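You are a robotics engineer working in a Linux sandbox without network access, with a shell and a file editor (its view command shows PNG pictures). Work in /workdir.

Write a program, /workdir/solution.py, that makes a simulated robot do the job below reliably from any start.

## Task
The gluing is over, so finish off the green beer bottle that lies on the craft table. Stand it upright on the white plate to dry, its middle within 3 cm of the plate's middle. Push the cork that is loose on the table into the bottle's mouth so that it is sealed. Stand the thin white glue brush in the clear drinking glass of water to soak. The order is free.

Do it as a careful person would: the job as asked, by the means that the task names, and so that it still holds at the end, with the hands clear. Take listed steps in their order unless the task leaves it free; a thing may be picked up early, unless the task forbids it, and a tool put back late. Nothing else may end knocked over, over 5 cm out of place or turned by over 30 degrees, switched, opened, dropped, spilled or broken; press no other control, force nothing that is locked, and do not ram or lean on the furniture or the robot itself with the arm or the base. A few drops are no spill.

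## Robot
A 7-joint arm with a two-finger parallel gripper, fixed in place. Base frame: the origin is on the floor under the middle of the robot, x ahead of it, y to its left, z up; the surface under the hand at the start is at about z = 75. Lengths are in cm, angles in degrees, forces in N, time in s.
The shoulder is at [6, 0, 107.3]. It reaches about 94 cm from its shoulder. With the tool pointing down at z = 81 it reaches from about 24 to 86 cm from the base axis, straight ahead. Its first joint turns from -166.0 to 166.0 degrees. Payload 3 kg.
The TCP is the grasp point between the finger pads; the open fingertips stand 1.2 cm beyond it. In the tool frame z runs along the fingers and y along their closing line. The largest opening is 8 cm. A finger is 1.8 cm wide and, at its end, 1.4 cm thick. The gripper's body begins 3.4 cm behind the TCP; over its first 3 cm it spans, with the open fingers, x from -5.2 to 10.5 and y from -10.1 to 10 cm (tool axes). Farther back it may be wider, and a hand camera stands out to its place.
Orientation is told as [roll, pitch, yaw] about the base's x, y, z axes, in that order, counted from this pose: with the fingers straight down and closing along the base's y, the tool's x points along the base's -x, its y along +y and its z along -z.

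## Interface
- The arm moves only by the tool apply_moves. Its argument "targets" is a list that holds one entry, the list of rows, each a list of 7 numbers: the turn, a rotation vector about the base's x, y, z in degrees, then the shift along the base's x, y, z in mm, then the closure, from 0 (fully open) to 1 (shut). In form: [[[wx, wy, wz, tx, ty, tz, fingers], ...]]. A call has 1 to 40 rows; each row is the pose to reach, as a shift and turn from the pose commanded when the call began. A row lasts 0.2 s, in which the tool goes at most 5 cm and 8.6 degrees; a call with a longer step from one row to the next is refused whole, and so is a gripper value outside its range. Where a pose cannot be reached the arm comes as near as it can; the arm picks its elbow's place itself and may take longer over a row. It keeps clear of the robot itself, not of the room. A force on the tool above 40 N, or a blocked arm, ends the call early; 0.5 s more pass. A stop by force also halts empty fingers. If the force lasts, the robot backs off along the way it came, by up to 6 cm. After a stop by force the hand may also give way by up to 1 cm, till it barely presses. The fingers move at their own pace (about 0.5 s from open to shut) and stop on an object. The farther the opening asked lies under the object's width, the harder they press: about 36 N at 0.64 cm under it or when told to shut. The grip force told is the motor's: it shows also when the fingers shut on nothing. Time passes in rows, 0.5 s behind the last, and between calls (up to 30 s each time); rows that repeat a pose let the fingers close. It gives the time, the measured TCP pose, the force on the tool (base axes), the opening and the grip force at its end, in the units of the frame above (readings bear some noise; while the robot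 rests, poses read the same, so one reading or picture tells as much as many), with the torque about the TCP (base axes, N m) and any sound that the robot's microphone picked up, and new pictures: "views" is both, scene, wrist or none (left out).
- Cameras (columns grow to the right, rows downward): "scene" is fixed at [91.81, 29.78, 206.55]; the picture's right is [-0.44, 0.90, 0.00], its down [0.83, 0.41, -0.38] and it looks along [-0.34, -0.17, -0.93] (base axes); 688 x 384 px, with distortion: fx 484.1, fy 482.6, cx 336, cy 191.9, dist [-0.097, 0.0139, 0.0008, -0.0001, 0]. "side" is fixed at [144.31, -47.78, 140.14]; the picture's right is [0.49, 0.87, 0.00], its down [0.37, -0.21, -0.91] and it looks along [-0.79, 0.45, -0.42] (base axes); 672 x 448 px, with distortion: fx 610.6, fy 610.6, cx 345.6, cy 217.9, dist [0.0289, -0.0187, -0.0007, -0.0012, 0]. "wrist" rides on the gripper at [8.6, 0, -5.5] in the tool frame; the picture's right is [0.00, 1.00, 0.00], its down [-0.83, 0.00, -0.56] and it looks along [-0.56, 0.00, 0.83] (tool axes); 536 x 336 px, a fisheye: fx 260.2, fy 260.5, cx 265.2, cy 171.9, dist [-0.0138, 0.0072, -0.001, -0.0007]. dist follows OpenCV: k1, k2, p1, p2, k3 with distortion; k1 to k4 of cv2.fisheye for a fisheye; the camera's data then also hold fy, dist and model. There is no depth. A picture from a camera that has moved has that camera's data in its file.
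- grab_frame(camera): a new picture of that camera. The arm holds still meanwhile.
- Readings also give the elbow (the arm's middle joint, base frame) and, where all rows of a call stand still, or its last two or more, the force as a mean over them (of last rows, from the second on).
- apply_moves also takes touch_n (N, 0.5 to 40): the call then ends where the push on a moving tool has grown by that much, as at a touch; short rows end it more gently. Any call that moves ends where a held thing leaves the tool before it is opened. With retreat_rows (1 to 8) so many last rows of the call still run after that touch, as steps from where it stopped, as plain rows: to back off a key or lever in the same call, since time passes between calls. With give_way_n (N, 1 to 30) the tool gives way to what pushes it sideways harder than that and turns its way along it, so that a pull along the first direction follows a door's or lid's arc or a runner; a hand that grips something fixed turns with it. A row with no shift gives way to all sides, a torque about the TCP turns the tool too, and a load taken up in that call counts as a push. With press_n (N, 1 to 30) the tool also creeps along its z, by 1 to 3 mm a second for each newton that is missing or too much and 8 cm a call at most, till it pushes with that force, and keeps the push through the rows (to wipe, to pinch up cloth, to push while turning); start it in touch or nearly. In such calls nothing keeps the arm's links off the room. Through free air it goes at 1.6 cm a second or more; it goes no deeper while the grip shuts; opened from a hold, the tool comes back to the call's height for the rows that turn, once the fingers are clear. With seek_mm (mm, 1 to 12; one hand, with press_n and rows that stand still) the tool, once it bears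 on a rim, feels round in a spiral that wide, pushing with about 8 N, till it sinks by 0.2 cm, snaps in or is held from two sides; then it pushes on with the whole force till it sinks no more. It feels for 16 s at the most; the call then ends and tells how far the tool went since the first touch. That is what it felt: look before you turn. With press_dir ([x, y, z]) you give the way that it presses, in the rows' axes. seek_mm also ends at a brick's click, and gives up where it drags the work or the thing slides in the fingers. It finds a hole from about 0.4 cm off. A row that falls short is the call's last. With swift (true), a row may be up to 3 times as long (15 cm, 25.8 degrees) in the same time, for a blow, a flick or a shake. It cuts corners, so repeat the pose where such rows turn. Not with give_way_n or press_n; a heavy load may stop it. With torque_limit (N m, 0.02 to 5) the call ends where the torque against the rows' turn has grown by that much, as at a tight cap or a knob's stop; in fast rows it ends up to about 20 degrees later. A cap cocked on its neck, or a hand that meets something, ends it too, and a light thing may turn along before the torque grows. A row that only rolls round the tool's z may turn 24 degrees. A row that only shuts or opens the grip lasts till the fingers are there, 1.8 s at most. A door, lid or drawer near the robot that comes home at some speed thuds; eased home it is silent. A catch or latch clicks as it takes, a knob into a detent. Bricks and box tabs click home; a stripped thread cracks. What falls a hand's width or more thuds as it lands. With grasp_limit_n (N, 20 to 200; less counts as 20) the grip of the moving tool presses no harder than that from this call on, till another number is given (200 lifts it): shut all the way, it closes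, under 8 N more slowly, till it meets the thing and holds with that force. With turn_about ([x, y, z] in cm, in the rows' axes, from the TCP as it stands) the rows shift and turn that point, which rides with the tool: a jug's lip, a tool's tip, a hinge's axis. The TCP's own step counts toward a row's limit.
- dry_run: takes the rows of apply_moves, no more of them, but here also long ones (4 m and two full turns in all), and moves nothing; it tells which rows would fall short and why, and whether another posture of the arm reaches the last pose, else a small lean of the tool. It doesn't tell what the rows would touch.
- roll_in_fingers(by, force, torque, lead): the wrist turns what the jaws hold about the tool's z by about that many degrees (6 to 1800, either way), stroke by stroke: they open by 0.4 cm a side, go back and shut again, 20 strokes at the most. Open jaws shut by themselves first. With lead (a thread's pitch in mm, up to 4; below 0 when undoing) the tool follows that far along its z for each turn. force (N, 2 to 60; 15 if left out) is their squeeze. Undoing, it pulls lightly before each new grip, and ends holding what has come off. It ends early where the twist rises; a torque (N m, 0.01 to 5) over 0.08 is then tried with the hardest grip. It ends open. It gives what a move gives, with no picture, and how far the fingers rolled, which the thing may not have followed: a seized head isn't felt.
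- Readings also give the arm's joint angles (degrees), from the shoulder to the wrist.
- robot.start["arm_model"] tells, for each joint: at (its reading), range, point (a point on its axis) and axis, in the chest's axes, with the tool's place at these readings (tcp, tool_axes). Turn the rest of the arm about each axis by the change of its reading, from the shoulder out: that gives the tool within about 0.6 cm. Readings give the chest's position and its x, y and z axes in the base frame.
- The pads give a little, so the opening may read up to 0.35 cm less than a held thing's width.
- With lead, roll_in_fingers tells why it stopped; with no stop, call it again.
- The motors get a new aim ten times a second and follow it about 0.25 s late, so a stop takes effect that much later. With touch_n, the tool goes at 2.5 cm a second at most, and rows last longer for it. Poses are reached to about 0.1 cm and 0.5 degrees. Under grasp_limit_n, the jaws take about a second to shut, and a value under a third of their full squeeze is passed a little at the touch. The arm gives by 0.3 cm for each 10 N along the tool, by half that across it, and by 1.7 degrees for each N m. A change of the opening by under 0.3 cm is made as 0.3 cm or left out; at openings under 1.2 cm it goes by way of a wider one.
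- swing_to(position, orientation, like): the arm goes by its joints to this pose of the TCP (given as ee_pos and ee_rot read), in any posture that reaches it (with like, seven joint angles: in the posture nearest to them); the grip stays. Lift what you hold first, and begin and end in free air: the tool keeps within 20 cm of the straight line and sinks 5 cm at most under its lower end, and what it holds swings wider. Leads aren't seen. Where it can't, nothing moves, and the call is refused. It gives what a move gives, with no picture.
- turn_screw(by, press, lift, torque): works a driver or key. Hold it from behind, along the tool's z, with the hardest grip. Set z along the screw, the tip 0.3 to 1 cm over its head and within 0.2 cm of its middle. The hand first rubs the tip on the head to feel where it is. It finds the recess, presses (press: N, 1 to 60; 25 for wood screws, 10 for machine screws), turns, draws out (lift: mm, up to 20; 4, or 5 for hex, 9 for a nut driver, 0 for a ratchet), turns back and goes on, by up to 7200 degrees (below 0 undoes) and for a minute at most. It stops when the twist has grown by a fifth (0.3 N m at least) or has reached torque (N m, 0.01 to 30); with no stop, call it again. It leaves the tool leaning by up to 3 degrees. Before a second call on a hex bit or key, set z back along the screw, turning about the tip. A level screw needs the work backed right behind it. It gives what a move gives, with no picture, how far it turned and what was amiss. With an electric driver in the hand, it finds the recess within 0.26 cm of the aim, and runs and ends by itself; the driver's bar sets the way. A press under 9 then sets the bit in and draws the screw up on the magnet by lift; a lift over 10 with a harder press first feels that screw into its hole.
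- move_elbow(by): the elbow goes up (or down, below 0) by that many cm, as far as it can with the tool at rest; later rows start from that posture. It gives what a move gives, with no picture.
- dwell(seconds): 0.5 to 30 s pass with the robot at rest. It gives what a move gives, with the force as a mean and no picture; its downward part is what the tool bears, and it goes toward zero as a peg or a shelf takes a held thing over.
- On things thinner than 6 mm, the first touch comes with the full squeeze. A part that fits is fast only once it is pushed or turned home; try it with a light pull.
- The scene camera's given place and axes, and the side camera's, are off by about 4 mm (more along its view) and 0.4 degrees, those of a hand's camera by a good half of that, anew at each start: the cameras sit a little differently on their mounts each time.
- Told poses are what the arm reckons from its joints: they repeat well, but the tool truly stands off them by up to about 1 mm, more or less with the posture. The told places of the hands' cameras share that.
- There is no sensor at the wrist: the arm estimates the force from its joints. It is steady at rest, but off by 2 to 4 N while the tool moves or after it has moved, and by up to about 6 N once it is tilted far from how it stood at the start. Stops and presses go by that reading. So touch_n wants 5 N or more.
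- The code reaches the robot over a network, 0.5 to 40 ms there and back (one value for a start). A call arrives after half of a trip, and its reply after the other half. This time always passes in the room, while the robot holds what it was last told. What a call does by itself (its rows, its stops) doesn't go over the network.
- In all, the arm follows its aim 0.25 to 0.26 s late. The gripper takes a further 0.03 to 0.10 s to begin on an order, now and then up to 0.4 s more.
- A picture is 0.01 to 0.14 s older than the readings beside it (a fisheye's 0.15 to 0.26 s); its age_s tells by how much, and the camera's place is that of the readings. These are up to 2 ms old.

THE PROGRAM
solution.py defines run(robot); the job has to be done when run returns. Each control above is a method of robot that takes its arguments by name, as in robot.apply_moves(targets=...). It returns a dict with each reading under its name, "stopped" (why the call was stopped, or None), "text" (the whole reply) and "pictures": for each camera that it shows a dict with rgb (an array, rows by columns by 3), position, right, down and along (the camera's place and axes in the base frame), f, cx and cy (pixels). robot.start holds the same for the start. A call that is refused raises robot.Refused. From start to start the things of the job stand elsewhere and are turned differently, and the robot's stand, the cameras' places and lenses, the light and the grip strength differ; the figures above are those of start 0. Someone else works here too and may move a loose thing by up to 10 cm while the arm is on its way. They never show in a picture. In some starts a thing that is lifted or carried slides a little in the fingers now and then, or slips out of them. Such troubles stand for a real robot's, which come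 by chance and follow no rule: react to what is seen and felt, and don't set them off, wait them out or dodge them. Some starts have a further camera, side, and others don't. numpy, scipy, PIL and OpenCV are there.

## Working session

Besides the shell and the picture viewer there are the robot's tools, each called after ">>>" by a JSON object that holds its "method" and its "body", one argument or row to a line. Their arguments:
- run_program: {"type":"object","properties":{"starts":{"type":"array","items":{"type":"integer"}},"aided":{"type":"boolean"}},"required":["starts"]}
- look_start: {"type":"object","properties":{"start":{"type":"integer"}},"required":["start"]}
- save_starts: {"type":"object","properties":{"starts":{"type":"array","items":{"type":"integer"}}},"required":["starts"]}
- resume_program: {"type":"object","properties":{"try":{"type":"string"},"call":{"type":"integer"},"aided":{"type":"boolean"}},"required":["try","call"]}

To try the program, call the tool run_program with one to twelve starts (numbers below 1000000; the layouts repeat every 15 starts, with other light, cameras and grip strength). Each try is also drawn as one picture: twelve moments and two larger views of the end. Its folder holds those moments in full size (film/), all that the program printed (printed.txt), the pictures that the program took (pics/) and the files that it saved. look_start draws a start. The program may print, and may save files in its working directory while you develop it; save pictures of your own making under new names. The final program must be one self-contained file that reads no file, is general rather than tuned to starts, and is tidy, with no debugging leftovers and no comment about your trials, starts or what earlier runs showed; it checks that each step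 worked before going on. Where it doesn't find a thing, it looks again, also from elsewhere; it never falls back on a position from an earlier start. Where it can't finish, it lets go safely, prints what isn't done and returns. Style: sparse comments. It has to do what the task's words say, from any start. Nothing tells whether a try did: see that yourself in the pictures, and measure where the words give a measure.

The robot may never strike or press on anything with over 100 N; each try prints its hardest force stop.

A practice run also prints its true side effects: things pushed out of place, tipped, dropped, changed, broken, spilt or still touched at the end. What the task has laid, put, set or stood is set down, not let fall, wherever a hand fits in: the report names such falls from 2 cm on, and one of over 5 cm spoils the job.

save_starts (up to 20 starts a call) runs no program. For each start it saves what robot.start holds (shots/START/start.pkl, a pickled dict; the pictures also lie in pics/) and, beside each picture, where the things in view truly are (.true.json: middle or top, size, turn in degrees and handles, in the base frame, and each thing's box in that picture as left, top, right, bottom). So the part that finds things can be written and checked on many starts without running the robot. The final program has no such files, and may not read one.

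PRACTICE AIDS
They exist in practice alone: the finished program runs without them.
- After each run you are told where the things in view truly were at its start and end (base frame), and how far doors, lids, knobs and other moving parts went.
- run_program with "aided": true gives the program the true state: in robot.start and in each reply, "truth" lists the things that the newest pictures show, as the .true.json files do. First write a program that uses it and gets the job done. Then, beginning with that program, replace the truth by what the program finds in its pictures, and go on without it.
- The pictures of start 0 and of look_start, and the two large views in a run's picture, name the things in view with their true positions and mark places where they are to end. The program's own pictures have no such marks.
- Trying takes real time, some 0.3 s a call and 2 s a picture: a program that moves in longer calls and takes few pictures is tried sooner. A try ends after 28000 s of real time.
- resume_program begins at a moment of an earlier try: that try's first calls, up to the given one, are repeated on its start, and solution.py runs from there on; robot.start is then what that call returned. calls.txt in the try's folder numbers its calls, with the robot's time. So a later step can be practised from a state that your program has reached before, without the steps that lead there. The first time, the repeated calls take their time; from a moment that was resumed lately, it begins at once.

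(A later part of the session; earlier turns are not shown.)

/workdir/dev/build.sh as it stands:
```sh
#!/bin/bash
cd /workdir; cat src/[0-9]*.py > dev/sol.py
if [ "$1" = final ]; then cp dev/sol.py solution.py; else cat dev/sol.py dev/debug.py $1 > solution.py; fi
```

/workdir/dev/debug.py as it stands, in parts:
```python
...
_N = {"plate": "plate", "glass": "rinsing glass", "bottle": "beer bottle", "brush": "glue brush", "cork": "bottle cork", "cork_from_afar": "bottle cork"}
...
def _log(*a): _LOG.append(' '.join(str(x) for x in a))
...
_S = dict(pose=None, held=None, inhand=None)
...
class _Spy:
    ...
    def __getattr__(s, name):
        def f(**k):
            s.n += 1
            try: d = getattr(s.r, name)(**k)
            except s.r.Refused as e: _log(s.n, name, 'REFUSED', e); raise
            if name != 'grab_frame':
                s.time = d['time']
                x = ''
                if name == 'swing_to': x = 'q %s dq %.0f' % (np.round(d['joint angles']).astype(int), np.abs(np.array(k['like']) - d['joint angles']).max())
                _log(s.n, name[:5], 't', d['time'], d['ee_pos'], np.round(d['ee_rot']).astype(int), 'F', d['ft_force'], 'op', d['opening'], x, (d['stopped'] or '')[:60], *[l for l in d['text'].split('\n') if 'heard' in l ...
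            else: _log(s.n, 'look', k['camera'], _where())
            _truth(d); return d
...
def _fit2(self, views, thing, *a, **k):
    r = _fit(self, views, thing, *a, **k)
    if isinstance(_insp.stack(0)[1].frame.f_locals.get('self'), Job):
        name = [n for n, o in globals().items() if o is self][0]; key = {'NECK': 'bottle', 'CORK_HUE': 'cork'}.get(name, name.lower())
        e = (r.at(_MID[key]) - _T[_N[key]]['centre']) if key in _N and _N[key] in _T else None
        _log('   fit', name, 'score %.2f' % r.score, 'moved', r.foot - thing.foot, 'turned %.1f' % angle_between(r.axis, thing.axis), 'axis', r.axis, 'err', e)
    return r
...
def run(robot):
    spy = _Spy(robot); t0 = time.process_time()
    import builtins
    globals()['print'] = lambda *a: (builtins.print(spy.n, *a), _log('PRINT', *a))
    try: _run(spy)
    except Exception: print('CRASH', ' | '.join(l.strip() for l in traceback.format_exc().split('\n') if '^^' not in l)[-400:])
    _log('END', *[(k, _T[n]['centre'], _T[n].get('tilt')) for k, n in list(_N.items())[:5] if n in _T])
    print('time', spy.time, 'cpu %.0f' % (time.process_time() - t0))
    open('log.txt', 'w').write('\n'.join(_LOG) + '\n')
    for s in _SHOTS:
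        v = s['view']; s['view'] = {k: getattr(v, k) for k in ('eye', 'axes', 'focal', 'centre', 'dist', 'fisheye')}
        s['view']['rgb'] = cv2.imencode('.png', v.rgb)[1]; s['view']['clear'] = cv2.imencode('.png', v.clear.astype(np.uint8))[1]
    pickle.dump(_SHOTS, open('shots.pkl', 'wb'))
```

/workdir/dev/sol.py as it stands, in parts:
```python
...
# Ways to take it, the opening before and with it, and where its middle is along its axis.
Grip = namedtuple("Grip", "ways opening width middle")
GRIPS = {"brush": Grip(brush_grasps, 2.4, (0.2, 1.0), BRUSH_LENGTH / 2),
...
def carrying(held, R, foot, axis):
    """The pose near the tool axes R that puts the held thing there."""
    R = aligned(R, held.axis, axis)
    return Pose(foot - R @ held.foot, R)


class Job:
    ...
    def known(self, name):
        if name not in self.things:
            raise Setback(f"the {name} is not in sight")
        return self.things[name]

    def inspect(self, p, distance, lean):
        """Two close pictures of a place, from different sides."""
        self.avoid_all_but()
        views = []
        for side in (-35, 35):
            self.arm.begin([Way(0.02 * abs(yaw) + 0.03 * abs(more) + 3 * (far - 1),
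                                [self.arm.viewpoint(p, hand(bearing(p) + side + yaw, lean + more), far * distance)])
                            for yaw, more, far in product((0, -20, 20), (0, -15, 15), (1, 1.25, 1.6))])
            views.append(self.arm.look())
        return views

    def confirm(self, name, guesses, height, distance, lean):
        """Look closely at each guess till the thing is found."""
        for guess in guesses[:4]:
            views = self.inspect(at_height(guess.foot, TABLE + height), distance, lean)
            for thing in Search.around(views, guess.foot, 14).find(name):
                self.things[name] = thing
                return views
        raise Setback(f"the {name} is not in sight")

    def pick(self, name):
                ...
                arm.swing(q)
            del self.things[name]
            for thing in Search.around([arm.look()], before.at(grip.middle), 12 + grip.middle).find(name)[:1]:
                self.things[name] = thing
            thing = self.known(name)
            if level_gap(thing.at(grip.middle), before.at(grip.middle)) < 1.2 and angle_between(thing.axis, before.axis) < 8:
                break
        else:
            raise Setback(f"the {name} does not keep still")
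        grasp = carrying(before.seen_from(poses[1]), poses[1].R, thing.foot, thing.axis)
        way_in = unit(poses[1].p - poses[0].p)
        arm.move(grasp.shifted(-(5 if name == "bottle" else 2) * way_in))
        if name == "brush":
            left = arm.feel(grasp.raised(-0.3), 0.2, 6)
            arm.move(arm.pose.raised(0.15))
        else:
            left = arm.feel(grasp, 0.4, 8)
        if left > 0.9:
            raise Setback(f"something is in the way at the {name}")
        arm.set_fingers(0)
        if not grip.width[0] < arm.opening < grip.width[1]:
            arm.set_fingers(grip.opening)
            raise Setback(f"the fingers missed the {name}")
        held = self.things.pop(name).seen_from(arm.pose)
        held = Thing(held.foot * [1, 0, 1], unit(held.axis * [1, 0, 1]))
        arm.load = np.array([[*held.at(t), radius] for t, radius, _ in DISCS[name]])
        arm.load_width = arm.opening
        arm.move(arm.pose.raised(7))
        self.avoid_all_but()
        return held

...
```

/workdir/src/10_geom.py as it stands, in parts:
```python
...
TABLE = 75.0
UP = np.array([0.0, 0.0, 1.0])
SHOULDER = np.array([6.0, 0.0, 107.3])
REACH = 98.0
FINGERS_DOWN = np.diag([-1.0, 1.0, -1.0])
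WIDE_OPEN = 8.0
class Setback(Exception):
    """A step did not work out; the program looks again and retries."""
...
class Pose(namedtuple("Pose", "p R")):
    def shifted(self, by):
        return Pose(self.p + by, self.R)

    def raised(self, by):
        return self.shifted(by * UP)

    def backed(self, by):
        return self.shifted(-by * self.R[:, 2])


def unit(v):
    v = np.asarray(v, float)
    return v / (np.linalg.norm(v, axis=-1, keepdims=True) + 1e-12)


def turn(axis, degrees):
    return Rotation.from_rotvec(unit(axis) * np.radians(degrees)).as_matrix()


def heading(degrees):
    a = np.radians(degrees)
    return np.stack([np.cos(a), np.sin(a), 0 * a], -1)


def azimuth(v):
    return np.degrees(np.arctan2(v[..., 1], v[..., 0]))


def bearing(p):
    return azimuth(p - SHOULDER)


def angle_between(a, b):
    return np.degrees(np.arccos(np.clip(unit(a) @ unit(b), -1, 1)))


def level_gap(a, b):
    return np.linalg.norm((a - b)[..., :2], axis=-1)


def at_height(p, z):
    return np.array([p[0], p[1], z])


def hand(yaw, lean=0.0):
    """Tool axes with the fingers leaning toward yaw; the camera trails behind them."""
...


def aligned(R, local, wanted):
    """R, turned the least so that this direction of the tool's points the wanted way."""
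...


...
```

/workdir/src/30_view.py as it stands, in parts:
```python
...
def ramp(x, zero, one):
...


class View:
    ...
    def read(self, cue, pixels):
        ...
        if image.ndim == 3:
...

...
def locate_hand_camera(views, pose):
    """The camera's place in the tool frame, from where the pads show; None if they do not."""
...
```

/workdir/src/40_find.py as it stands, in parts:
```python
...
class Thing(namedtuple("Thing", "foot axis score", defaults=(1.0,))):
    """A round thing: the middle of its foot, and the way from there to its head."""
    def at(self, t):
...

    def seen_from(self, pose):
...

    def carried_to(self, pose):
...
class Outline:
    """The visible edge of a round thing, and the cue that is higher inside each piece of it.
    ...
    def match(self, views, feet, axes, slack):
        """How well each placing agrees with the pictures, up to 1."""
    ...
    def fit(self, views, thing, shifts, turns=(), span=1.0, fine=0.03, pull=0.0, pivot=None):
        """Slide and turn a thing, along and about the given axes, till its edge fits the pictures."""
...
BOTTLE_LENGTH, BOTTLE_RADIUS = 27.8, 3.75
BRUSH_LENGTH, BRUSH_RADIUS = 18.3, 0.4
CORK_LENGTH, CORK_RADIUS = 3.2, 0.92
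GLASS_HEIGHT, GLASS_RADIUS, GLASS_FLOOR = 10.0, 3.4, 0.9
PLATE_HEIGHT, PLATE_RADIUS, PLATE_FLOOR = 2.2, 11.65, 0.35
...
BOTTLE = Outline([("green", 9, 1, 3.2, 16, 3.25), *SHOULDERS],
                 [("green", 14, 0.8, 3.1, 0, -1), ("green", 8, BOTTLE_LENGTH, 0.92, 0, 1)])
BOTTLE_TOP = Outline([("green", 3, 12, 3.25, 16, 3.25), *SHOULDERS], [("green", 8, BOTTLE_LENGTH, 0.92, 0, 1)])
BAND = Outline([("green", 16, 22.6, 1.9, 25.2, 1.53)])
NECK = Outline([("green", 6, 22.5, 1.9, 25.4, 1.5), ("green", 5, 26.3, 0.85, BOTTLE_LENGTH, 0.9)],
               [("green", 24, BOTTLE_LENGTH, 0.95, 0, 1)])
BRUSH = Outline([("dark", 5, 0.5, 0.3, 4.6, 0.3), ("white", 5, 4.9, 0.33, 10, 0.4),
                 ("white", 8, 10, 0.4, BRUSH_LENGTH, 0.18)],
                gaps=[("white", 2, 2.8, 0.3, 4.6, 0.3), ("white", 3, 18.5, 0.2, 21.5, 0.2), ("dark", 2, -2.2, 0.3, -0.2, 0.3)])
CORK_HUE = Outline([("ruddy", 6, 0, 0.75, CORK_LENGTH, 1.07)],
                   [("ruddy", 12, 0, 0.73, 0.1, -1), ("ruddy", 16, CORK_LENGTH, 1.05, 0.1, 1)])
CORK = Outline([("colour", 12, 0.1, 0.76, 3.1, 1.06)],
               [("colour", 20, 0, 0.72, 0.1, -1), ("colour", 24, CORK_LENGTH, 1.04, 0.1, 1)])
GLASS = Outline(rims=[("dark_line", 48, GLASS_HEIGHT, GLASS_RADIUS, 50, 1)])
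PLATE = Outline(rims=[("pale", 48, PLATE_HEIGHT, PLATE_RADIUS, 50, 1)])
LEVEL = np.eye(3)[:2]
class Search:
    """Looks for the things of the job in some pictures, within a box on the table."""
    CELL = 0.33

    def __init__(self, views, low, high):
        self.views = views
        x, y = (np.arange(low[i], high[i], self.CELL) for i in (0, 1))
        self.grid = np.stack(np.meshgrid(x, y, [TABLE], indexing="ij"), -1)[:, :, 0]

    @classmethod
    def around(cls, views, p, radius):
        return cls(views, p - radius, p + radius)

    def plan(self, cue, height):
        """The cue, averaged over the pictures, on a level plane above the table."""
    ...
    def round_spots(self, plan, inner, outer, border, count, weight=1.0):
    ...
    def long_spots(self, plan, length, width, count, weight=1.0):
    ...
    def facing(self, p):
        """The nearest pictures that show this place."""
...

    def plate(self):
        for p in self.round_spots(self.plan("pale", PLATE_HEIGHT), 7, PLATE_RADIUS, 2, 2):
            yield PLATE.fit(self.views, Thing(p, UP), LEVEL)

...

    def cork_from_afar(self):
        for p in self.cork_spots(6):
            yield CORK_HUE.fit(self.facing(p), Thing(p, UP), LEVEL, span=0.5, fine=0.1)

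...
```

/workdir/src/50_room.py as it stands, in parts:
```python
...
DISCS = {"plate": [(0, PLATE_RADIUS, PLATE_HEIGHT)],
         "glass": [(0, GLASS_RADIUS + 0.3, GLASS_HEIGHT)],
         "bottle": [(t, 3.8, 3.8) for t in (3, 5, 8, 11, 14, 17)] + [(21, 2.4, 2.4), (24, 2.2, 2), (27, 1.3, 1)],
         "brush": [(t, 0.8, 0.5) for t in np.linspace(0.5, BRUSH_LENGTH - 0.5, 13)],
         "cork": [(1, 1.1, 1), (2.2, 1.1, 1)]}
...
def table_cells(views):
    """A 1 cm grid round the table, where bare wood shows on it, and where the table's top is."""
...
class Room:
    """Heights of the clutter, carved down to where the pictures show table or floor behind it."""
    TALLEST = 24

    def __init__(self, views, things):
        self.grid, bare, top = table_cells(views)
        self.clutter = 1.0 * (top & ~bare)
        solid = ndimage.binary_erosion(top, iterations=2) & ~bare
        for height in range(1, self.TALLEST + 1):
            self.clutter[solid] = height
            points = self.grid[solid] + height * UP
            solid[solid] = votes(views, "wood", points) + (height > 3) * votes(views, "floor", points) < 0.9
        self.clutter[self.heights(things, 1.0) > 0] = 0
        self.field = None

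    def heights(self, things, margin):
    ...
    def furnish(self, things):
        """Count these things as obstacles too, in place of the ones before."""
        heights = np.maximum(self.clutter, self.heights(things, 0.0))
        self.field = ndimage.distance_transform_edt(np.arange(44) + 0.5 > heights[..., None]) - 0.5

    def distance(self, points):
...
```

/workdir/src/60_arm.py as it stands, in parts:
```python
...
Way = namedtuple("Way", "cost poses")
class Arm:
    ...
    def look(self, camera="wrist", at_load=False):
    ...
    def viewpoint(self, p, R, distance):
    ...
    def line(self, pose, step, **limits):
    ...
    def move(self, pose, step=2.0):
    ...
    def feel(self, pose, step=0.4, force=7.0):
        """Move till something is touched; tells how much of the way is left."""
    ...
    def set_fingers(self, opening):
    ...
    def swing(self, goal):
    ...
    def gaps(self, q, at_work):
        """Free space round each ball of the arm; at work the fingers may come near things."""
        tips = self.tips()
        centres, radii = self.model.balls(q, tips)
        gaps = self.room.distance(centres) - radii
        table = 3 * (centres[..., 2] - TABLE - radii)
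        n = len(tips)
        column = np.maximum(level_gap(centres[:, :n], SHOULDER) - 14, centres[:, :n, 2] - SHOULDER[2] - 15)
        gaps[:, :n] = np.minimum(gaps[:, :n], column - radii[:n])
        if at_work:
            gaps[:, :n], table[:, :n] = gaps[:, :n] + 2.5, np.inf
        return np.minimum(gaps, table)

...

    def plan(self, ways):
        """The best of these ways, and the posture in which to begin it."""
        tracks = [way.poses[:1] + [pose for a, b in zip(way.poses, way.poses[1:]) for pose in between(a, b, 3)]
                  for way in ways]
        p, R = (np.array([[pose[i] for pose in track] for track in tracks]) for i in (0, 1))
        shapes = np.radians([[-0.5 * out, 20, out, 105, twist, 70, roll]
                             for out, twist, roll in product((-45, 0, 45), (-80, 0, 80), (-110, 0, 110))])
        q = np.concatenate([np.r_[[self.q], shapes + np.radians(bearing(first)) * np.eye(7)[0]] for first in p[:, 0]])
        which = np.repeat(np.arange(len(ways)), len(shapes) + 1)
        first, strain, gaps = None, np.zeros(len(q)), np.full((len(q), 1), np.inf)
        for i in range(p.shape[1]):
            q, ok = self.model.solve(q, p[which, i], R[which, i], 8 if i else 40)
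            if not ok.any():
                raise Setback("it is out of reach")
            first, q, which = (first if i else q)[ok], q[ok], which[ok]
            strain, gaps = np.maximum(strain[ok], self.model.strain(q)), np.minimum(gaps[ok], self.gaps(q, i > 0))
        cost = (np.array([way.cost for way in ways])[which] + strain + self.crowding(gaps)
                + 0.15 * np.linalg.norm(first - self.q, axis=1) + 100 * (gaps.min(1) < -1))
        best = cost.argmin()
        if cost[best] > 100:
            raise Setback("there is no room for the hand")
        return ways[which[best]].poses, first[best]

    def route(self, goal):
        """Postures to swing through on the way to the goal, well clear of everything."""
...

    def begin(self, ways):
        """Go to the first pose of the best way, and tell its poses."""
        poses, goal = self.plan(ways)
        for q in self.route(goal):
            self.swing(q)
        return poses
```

View /workdir/view/m.png

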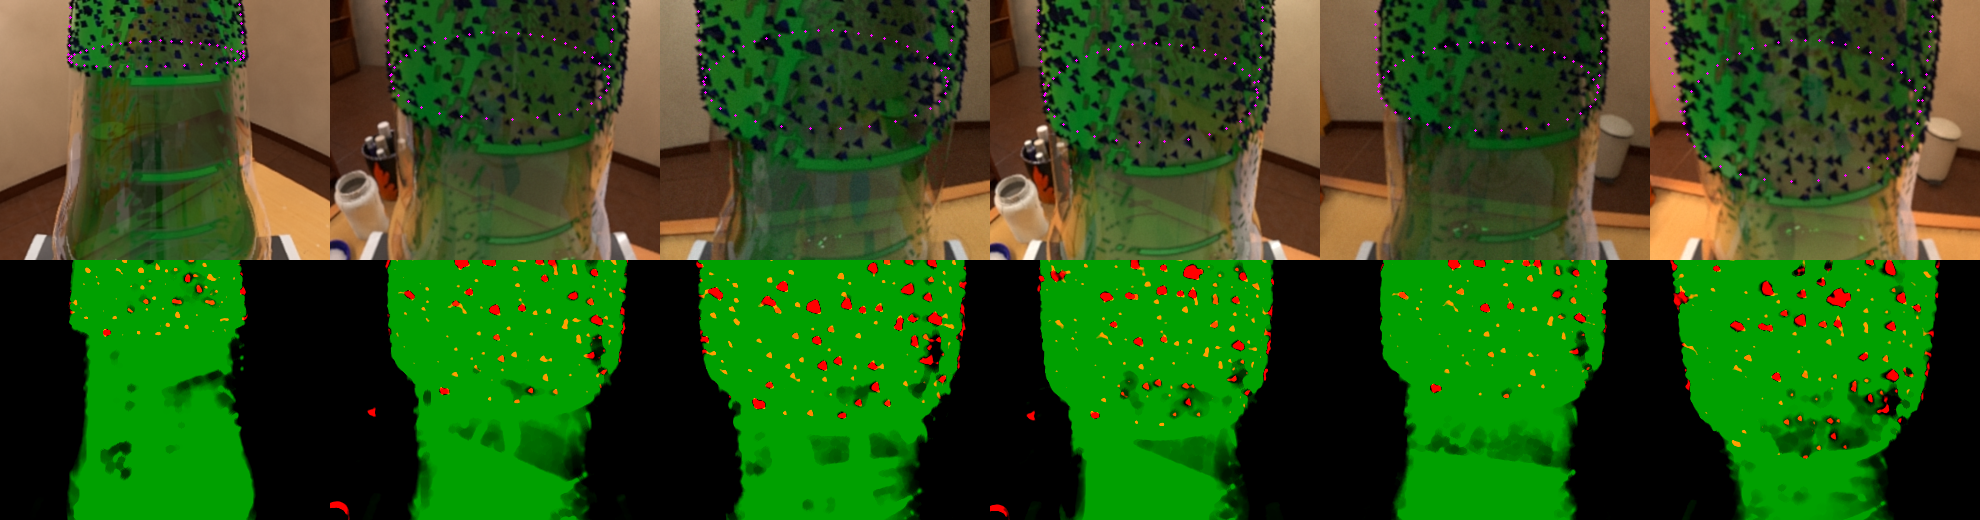

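```bash
cd /workdir && python3 - <<'EOF'
p='src/40_find.py'; s=open(p).read()
i=s.index('    def plate(self):')
s=s[:i]+'''    def plate(self, guesses):
        spots = self.round_spots(self.plan("pale", PLATE_HEIGHT), 7, PLATE_RADIUS, 2, 2)
        for guess in guesses + [Thing(p, UP) for p in spots]:
            yield PLATE.fit(self.views, guess, LEVEL)

    def glass(self, guesses):
        spots = self.round_spots(self.plan("dark_line", GLASS_HEIGHT), GLASS_RADIUS - 0.25, GLASS_RADIUS + 0.25,
                                 1, 4, ramp(self.open_table, 0.3, 0.6))
        for guess in guesses + [Thing(p, UP) for p in spots]:
            yield GLASS.fit(self.facing(guess.at(GLASS_HEIGHT)), guess, LEVEL, span=0.3)

    def bottle(self, guesses):
        lying = [Thing(p + BOTTLE_RADIUS * UP - 9.5 * axis, axis)
                 for p, axis in self.long_spots(self.plan("green", BOTTLE_RADIUS), 18, 6, 2)]
        standing = [Thing(p + PLATE_FLOOR * UP, UP) for p in self.round_spots(self.plan("green", 18), 0, 3, 2, 2)]
        for guess in guesses + lying + standing:
            if guess.upright:
                yield BOTTLE_TOP.fit(self.facing(guess.at(18)), guess, LEVEL, span=1.5)
            else:
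                yield BOTTLE.fit(self.facing(guess.at(10)), guess, LEVEL, UP, span=1.5)

    def brush(self, guesses):
        spots = self.long_spots(self.plan("pale_line", BRUSH_RADIUS), 15, 0.7, 3)
        for guess in guesses + [Thing(p + BRUSH_RADIUS * UP - 9.5 * axis, axis) for p, axis in spots]:
            yield BRUSH.fit(self.facing(guess.at(9)), guess, [4 * guess.axis, np.cross(guess.axis, UP)], UP, span=0.35)

    def cork_spots(self, count):
        return self.round_spots(self.plan("ruddy", 1.2), 0, 0.9, 1.6, count, ramp(self.open_table, 0.4, 0.85))

    def distant_cork(self, guesses):
        for guess in guesses + [Thing(p, UP) for p in self.cork_spots(6)]:
            yield CORK_HUE.fit(self.facing(guess.foot), guess, LEVEL, span=0.5, fine=0.1)

    def cork(self, guesses):
        for p in self.cork_spots(2):
            guesses = guesses + [Thing(p, UP), Thing(p + CORK_LENGTH * UP, -UP)]
            guesses += [Thing(p + CORK_RADIUS * UP - CORK_LENGTH / 2 * axis, axis)
                        for axis in unit(heading(np.arange(0, 360, 60.0)) + 0.1 * UP)]
        for guess in guesses:
            rough = CORK_HUE.fit(self.views, guess, LEVEL, UP, span=0.5, fine=0.12)
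            yield CORK.fit(self.views, rough, LEVEL, UP, span=0.25, fine=0.02)

    def find(self, name, last=None, least=None):
        """The placings that fit well enough, best first; those like the last one are favoured."""
        def merit(thing):
            if last is None:
                return thing.score
            return thing.score - min(level_gap(thing.foot, last.foot) / 100, 0.1) + 0.06 * (thing.axis @ last.axis)
        things = getattr(self, name)([last] if last else [])
        return sorted((t for t in things if t.score > (least or self.LEAST[name])), key=merit, reverse=True)


def brush_in_glass(views, glass):
    """The best fit of a brush that leans across the glass."""
    way = heading(np.arange(0, 360, 8.0))
    feet, axes = glass.at(GLASS_FLOOR) - 2.4 * way, unit(UP + 0.56 * way)
    best = BRUSH.match(views, feet, axes, 0.4).argmax()
    return BRUSH.fit(views, Thing(feet[best], axes[best]), LEVEL, LEVEL, span=0.3, pull=0.02)


'''
s=s.replace('''    CELL = 0.33
''','''    CELL = 0.33
    LEAST = {"plate": 0.68, "glass": 0.35, "bottle": 0.25, "brush": 0.3, "cork": 0.35, "distant_cork": 0.05}
''')
s=s.replace('''BAND = Outline([("green", 16, 22.6, 1.9, 25.2, 1.53)])
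''','''HELD_BOTTLE = Outline([("green", 14, 19.3, 2.0, 21.9, 1.68)])
''')
s=s.replace('''GLASS = Outline(''','''CORK_HEAD = Outline([("colour", 6, 2.1, 0.96, 3.1, 1.06)], [("colour", 24, CORK_LENGTH, 1.04, 0.1, 1)])
GLASS = Outline(''')
s=s.replace("CORK_LENGTH, CORK_RADIUS = 3.2, 0.92","CORK_LENGTH, CORK_RADIUS, CORK_DEPTH = 3.2, 0.92, 1.9")
open(p,'w').write(s)

p='src/10_geom.py'; s=open(p).read()
s=s.replace("REACH = 98.0\n","MAST = np.array([-17.0, 15.0, TABLE])\nREACH = 98.0\n")
open(p,'w').write(s)

p='src/50_room.py'; s=open(p).read()
s=s.replace("TALLEST = 24","TALLEST = 30")
s=s.replace("self.grid, bare, top = table_cells(views)\n","self.grid, bare, top = table_cells(views)\n        self.table = self.grid[top]\n")
s=s.replace("        self.field = None\n","        self.furnish(things)\n")
s=s.replace("np.arange(44)","np.arange(48)")
open(p,'w').write(s)

p='src/60_arm.py'; s=open(p).read()
s=s.replace("gaps = self.room.distance(centres) - radii","gaps = np.minimum(self.room.distance(centres), level_gap(centres, MAST) - 8) - radii")
i=s.index('    def begin(')
s=s[:i]+'''    def travel(self, goal):
        for q in self.route(goal):
            self.swing(q)


'''
s=s.replace('''    def plan(self, ways):
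        """The best of these ways, and the posture in which to begin it."""
''','''    def plan(self, ways):
        """The poses of the best of these ways, and the posture in which to begin it."""
        ways = list(ways)
''')
open(p,'w').write(s)
p='dev/debug.py'; s=open(p).read()
s=s.replace("cork_from_afar","distant_cork").replace("'F', d['ft_force'],","'F', d['ft_force'], 'M', np.array(d['wrist_torque']) @ _S['pose'].R,")
s=s.replace("{'NECK': 'bottle', 'CORK_HUE': 'cork'}","{'NECK': 'bottle', 'CORK_HUE': 'cork', 'CORK_HEAD': 'cork', 'HELD_BOTTLE': 'bottle', 'BOTTLE_TOP': 'bottle'}")
s=s.replace("    if isinstance(_insp.stack(0)[1].frame.f_locals.get('self'), Job):","    if not isinstance(_insp.currentframe().f_back.f_locals.get('self'), Search):")
s=s.replace("'axis', r.axis, 'err', e)","'tilt %.1f' % angle_between(r.axis, UP), _T.get(_N.get(key), {}).get('tilt'), 'err', e)")
s=s.replace("_log('END', *[(k, _T[n]['centre'], _T[n].get('tilt')) for k, n in list(_N.items())[:5] if n in _T])","""C = {k: np.array(_T[n]['centre']) if n in _T else np.zeros(3) for k, n in _N.items()}
    _log('END bottle', C['bottle'] - C['plate'], 'cork', C['cork'] - C['bottle'], 'brush', C['brush'] - C['glass'])""")
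open(p,'w').write(s)
EOF
cat > src/70_job.py <<'EOF'
# ---------------------------------------------------------------- ways to take and to put things

BOTTLE_BALANCE = 13.0


def carrying(held, R, foot, axis):
    """The pose near the tool axes R that puts the held thing there."""
    R = aligned(R, held.axis, axis)
    return Pose(foot - R @ held.foot, R)


def brush_grasps(brush):
    for along, lean, roll in product((13.5, 12.5, 11.5, 15), (-25, -15, -5), (0, -12, 12)):
        R = turn(brush.axis, roll) @ hand(azimuth(brush.axis), lean)
        grasp = Pose(brush.at(along) + 0.9 * unit(np.cross(brush.axis, R[:, 1])), R)
        yield Way(0.15 * abs(along - 13.5) + 0.03 * (lean + 25) + 0.08 * abs(roll), [grasp.raised(10), grasp])


def bottle_grasps(bottle):
    if bottle.upright:
        for yaw in range(0, 360, 15):
            grasp = Pose(bottle.at(BOTTLE_BALANCE + 1), hand(yaw, -90)).backed(0.6)
            yield Way(0, [grasp.backed(10), grasp])
    else:
        for lean in (0, -4):
            grasp = Pose(bottle.at(BOTTLE_BALANCE), hand(azimuth(-bottle.axis), lean)).raised(0.6)
            yield Way(-0.3 * lean, [grasp.raised(13), grasp])


def cork_grasps(cork):
    if abs(cork.axis[2]) > 0.7:
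        top = cork.at(CORK_LENGTH / 2) + CORK_LENGTH / 2 * UP
        for yaw, lean in product(range(0, 360, 30), (15, 5, 25)):
            grasp = Pose(top - 0.2 * UP, hand(bearing(top) + yaw, lean))
            yield Way(0.02 * abs(lean - 15), [grasp.backed(2).raised(4.5), grasp])
    else:
        for lean in (-26, -15):
            grasp = Pose(cork.at(2.9) + 0.6 * UP, hand(azimuth(cork.axis), lean))
            yield Way(0.05 * (lean + 26), [grasp.raised(8), grasp])


def into_glass(held, glass):
    for yaw, tilt in product(range(0, 360, 20), (24, 14)):
        axis = turn(heading(yaw + 90), tilt) @ UP
        down = carrying(held, hand(yaw, 45), glass.at(GLASS_FLOOR) - 0.085 * tilt * heading(yaw), axis)
        over = carrying(held, down.R, glass.at(GLASS_HEIGHT + 2), axis)
        yield Way(0.05 * (24 - tilt), [over.shifted(-9 * heading(yaw)), over, down, down.backed(6)])


def onto_plate(held, plate):
    for yaw in range(0, 360, 10):
        down = carrying(held, hand(yaw, -90), plate.at(PLATE_FLOOR), UP)
        yield Way(0, [down.raised(7), down, down.backed(8)])


def over_mouth(held, mouth):
    for yaw in range(0, 360, 20):
        over = carrying(held, hand(bearing(mouth) + yaw, 15), mouth, UP)
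        yield Way(0, [over.raised(3.5), over.raised(0.5)])


def onto_cork(top):
    for yaw, lean in product(range(0, 360, 30), (0, 12, 24)):
        R = hand(bearing(top) + yaw, lean)
        press = Pose(top - R @ [0.6 * np.sign(lean), 0, 1.2], R)
        yield Way(0.03 * lean, [press.raised(2.5), press])


# Ways to take it, the opening before and with it, and where its middle is along its axis.
Grip = namedtuple("Grip", "ways opening width middle")
GRIPS = {"brush": Grip(brush_grasps, 2.4, (0.2, 1.0), BRUSH_LENGTH / 2),
         "bottle": Grip(bottle_grasps, WIDE_OPEN, (6.8, 7.8), BOTTLE_LENGTH / 2),
         "cork": Grip(cork_grasps, 4.0, (1.5, 2.4), CORK_LENGTH / 2)}


# ---------------------------------------------------------------- the job

class Job:
    def __init__(self, robot):
        self.arm = Arm(robot)
        self.things = {}
        self.overview, self.surveys = None, 0
        self.taken_from = None

    def known(self, name):
        if name not in self.things:
            raise Setback(f"the {name} is not in sight")
        return self.things[name]

    def begin(self, ways, touching=None):
        """Go to the first pose of the best way, and tell its poses."""
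        room = self.arm.room
        room.furnish({name: thing for name, thing in self.things.items() if name != touching})
        poses, goal = self.arm.plan(ways)
        if touching:
            room.furnish(self.things)
        self.arm.travel(goal)
        return poses

    def survey(self):
        """Look over the whole table from above everything on it, from other places each time."""
        arm = self.arm
        views, shots = [arm.look("scene")], []
        arm.room = arm.room or Room(views, {})
        arm.set_fingers(WIDE_OPEN)
        near = arm.room.table[level_gap(arm.room.table, SHOULDER) < 88]
        edge = (4, 12, 8)[self.surveys % 3]
        bearings = np.linspace(*np.percentile(bearing(near), [edge, 100 - edge]), 4)
        if abs(bearings[0] - bearing(arm.pose.p)) > abs(bearings[-1] - bearing(arm.pose.p)):
            bearings = bearings[::-1]
        self.surveys += 1
        for i, (yaw, radius) in enumerate([(b, 35 + edge) for b in bearings] + [(b, 66) for b in bearings[::-1]]):
            self.begin(Way(0.05 * abs(off) + 0.1 * abs(out),
                           [Pose(at_height(SHOULDER, 111) + (radius + out) * heading(yaw + off), hand(yaw, edge - 12))])
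                       for off, out in product((0, -10, 10, -20, 20), (0, -6, 6)))
            shots.append((arm.look(), arm.pose))
            if i in (0, 3):
                views.append(arm.look("scene"))
        eye = locate_hand_camera([view for view, _ in shots], arm.pose)
        if eye is not None:
            arm.eye = eye
        for view, pose in shots:
            view.eye = pose.p + pose.R @ arm.eye
            views.append(view)
        grid, _, top = table_cells(views)
        self.overview = Search(views, grid[top].min(0), grid[top].max(0))
        self.things = {name: thing for name in ("plate", "glass", "bottle", "brush")
                       for thing in self.overview.find(name, self.things.get(name))[:1]}
        arm.room = Room(views, self.things)

    def inspect(self, p, distance, lean):
        """Two close pictures of a place, from different sides."""
        views = []
        for side in sorted((-35, 35), key=lambda side: self.arm.pose.R[:, 0] @ heading(bearing(p) + side)):
            self.begin(Way(0.02 * abs(yaw) + 0.03 * abs(more) + 3 * (far - 1),
                           [self.arm.viewpoint(p, hand(bearing(p) + side + yaw, lean + more), far * distance)])
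                       for yaw, more, far in product((0, -20, 20), (0, -15, 15), (1, 1.25, 1.6)))
            views.append(self.arm.look())
        return views

    def update(self, name, views, near, last=None):
        """Find a thing anew in these pictures; it is forgotten if they do not show it."""
        self.things.pop(name, None)
        for thing in Search.around(views, near, 22 if name in ("plate", "bottle", "brush") else 14).find(name, last)[:1]:
            self.things[name] = thing
        return self.things.get(name)

    def confirm(self, name, guesses, height, distance, lean):
        """Look closely at each guess till the thing is found."""
        for guess in guesses[:4]:
            views = self.inspect(at_height(guess.foot, TABLE + height), distance, lean)
            if self.update(name, views, guess.foot):
                return views
        raise Setback(f"the {name} is not in sight")

    def approach(self, name):
        """Hover over a thing till it is seen where it was expected; tells the grasp and the way in."""
        grip = GRIPS[name]
        for _ in range(4):
            before = self.known(name)
            hover, grasp = self.begin(grip.ways(before), touching=name)
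            self.update(name, [self.arm.look()], before.at(grip.middle), before)
            thing = self.known(name)
            if level_gap(thing.at(grip.middle), before.at(grip.middle)) < 1.2 and thing.axis @ before.axis > 0.99:
                return carrying(before.seen_from(grasp), grasp.R, thing.foot, thing.axis), unit(grasp.p - hover.p)
        raise Setback(f"the {name} does not keep still")

    def pick(self, name):
        """Lift a thing; tells how it lies in the tool's frame."""
        arm, grip = self.arm, GRIPS[name]
        arm.set_fingers(grip.opening)
        grasp, way_in = self.approach(name)
        arm.move(grasp.shifted(-(1.5 + grip.width[1] / 2) * way_in))
        if name == "brush":
            left = arm.feel(grasp.raised(-0.3), 0.2, 6)
            arm.move(arm.pose.raised(0.15))
        else:
            left = arm.feel(grasp, 0.4, 8)
        if left > 0.9:
            raise Setback(f"something is in the way at the {name}")
        arm.set_fingers(0)
        if not grip.width[0] < arm.opening < grip.width[1]:
            arm.set_fingers(grip.opening)
            raise Setback(f"the fingers missed the {name}")
        held = self.things.pop(name).seen_from(arm.pose)
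        held = Thing(held.foot * [1, 0, 1], unit(held.axis * [1, 0, 1]))
        arm.load = np.array([[*held.at(t), radius] for t, radius, _ in DISCS[name]])
        arm.load_width, self.taken_from = arm.opening, arm.pose
        arm.move(arm.pose.raised(7))
        return held

    def check_hold(self, outline, held, view, shifts, **how):
        """How the held thing lies now, should it have slid or turned in the fingers."""
        pose = self.arm.pose
        seen = outline.fit([view], held.carried_to(pose), np.reshape(shifts, (-1, 3)) @ pose.R.T,
                           [pose.R[:, 1], np.cross(pose.R[:, 1], pose.R @ held.axis)],
                           pivot=-held.foot @ held.axis, fine=0.02, **how)
        return seen.seen_from(pose) if seen.score > 0.25 else held

    def brush_soaks(self, guesses):
        views = self.confirm("glass", guesses, GLASS_HEIGHT, 26, 0)
        brush = brush_in_glass(views, self.things["glass"])
        if brush.score > 0.25:
            self.things["brush"] = brush
        return brush.score > 0.25

    def soak_brush(self):
        arm = self.arm
        if self.brush_soaks(self.overview.find("glass", self.things.get("glass"), least=0.1)):
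            return
        held = self.pick("brush")
        for _ in range(4):
            before = self.known("glass")
            _, over, down, _ = self.begin(into_glass(held, before), touching="glass")
            if not self.update("glass", [arm.look()], before.foot, before):
                self.confirm("glass", [before], GLASS_HEIGHT, 36, 10)
            elif level_gap(self.things["glass"].foot, before.foot) < 0.8:
                break
        else:
            raise Setback("the glass does not keep still")
        self.check_hold(BRUSH, held, arm.look(at_load=True), [held.axis], span=0.4, pull=0.01)
        arm.move(over)
        if arm.feel(down, 0.5, 8) > 3:
            raise Setback("the brush did not go into the glass")
        arm.set_fingers(GRIPS["brush"].opening)
        self.things["brush"] = held.carried_to(arm.pose)
        arm.move(arm.pose.backed(6))
        if not self.brush_soaks([before]):
            raise Setback("the brush is not seen in the glass")

    def bottle_stands(self):
        bottle, plate = self.known("bottle"), self.known("plate")
        if not bottle.upright:
            return False
        views = self.inspect((bottle.at(24) + plate.foot) / 2, 40, 10)
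        bottle, plate = self.update("bottle", views, bottle.foot, bottle), self.update("plate", views, plate.foot, plate)
        return bool(bottle and plate and bottle.upright and level_gap(bottle.foot, plate.foot) < 2.2)

    def stand_bottle(self):
        arm = self.arm
        if self.bottle_stands():
            return
        plate = self.known("plate")
        held = self.pick("bottle")
        for _ in range(4):
            _, down, _ = self.begin(onto_plate(held, plate), touching="plate")
            held = self.check_hold(HELD_BOTTLE, held, arm.look(at_load=True), [], span=0.7)
            views = [arm.look(camera) for camera in arm.fixed_cameras]
            seen = Search.around(views, plate.foot, 22).find("plate", plate, least=0.4)
            if seen and level_gap(seen[0].foot, plate.foot) > 1.8:
                plate = self.things["plate"] = seen[0]
            elif angle_between(arm.pose.R @ held.axis, UP) < 4:
                break
        down = carrying(held, down.R, plate.at(PLATE_FLOOR), UP)
        arm.move(down.raised(3), 1.0)
        if not 0.3 < arm.feel(down.raised(-1.8), 0.2, 8) < 2.9:
            raise Setback("the bottle did not come to rest on the plate's floor")
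        arm.set_fingers(WIDE_OPEN)
        self.things["bottle"] = Thing(plate.at(PLATE_FLOOR), UP)
        arm.move(arm.pose.backed(8), 1.0)
        if not self.bottle_stands():
            raise Setback("the bottle is not seen on the plate's middle")

    def cork_in_mouth(self):
        bottle = self.known("bottle")
        if not bottle.upright:
            raise Setback("the bottle is not standing")
        views = self.inspect(bottle.at(BOTTLE_LENGTH), 16, 15)
        bottle = self.things["bottle"] = NECK.fit(views, bottle, np.eye(3), span=0.6, fine=0.02)
        if bottle.score < 0.15:
            raise Setback("the bottle's neck is not where it was")
        seated = Thing(bottle.at(BOTTLE_LENGTH - CORK_DEPTH), UP)
        return CORK_HEAD.fit(views, seated, np.eye(3), span=0.2, pull=0.05).score > 0.4

    def insert_cork(self, held):
        arm, bottle = self.arm, self.known("bottle")
        for _ in range(5):
            self.begin(over_mouth(held, bottle.at(BOTTLE_LENGTH)))
            view = arm.look(at_load=True)
            held = self.check_hold(CORK, held, view, np.eye(3), span=0.2, pull=0.1)
            seen = NECK.fit([view], bottle, LEVEL, span=0.4, fine=0.02)
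            over = carrying(held, arm.pose.R, bottle.at(BOTTLE_LENGTH), UP)
            arm.move(over.raised(1.2), 1.0)
            arm.move(over.raised(0.6), 1.0)
            if arm.feel(over.raised(-1.4), 0.15, 7) < 0.7:
                arm.set_fingers(GRIPS["cork"].opening)
                arm.move(arm.pose.raised(4))
                return
            arm.move(over.raised(3.5))
        raise Setback("the cork did not go into the mouth")

    def press_cork(self):
        arm = self.arm
        arm.set_fingers(0)
        for force in (22, 32):
            _, press = self.begin(onto_cork(self.known("bottle").at(BOTTLE_LENGTH - CORK_DEPTH + CORK_LENGTH)))
            reply = arm.line(press.raised(-2), 0.15, touch_n=force)
            height = arm.pose.p[2] - press.p[2]
            arm.move(arm.pose.raised(5))
            if abs(height) < 0.6 and ("snap" in reply["text"] or force > 30):
                return
        raise Setback("the cork did not go home")

    def cork_bottle(self):
        if not self.cork_in_mouth():
            self.confirm("cork", self.overview.find("distant_cork"), 1.5, 18, 15)
            self.insert_cork(self.pick("cork"))
        self.press_cork()
        if not self.cork_in_mouth():
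            raise Setback("the cork is not seen in the mouth")

    def let_go(self):
        """Put back whatever is held, and draw the hand away."""
        arm = self.arm
        if arm.load_width:
            arm.move(arm.pose.raised(4))
            self.begin([Way(0, [self.taken_from.raised(7), self.taken_from])])
            arm.feel(self.taken_from.raised(-0.5), 0.3, 7)
            arm.set_fingers(min(arm.opening + 2, WIDE_OPEN))
        arm.move(arm.pose.backed(6))

    def attempt(self, step):
        for _ in range(3):
            try:
                if self.overview is None:
                    self.survey()
                step()
                return True
            except (Setback, self.arm.robot.Refused) as trouble:
                print(f"{step.__name__}: {trouble}")
                self.overview = None
                self.let_go()
        return False


def run(robot):
    job = Job(robot)
    steps = {"the brush is not standing in the glass": job.soak_brush,
             "the bottle is not standing on the plate's middle": job.stand_bottle,
             "the bottle is not corked": job.cork_bottle}
    undone = [what for what, step in steps.items() if not job.attempt(step)]
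    print("Not done: " + "; ".join(undone) if undone else "Done.")
EOF
bash dev/build.sh && python3 -c "import solution"
```

```text
(no output)
```

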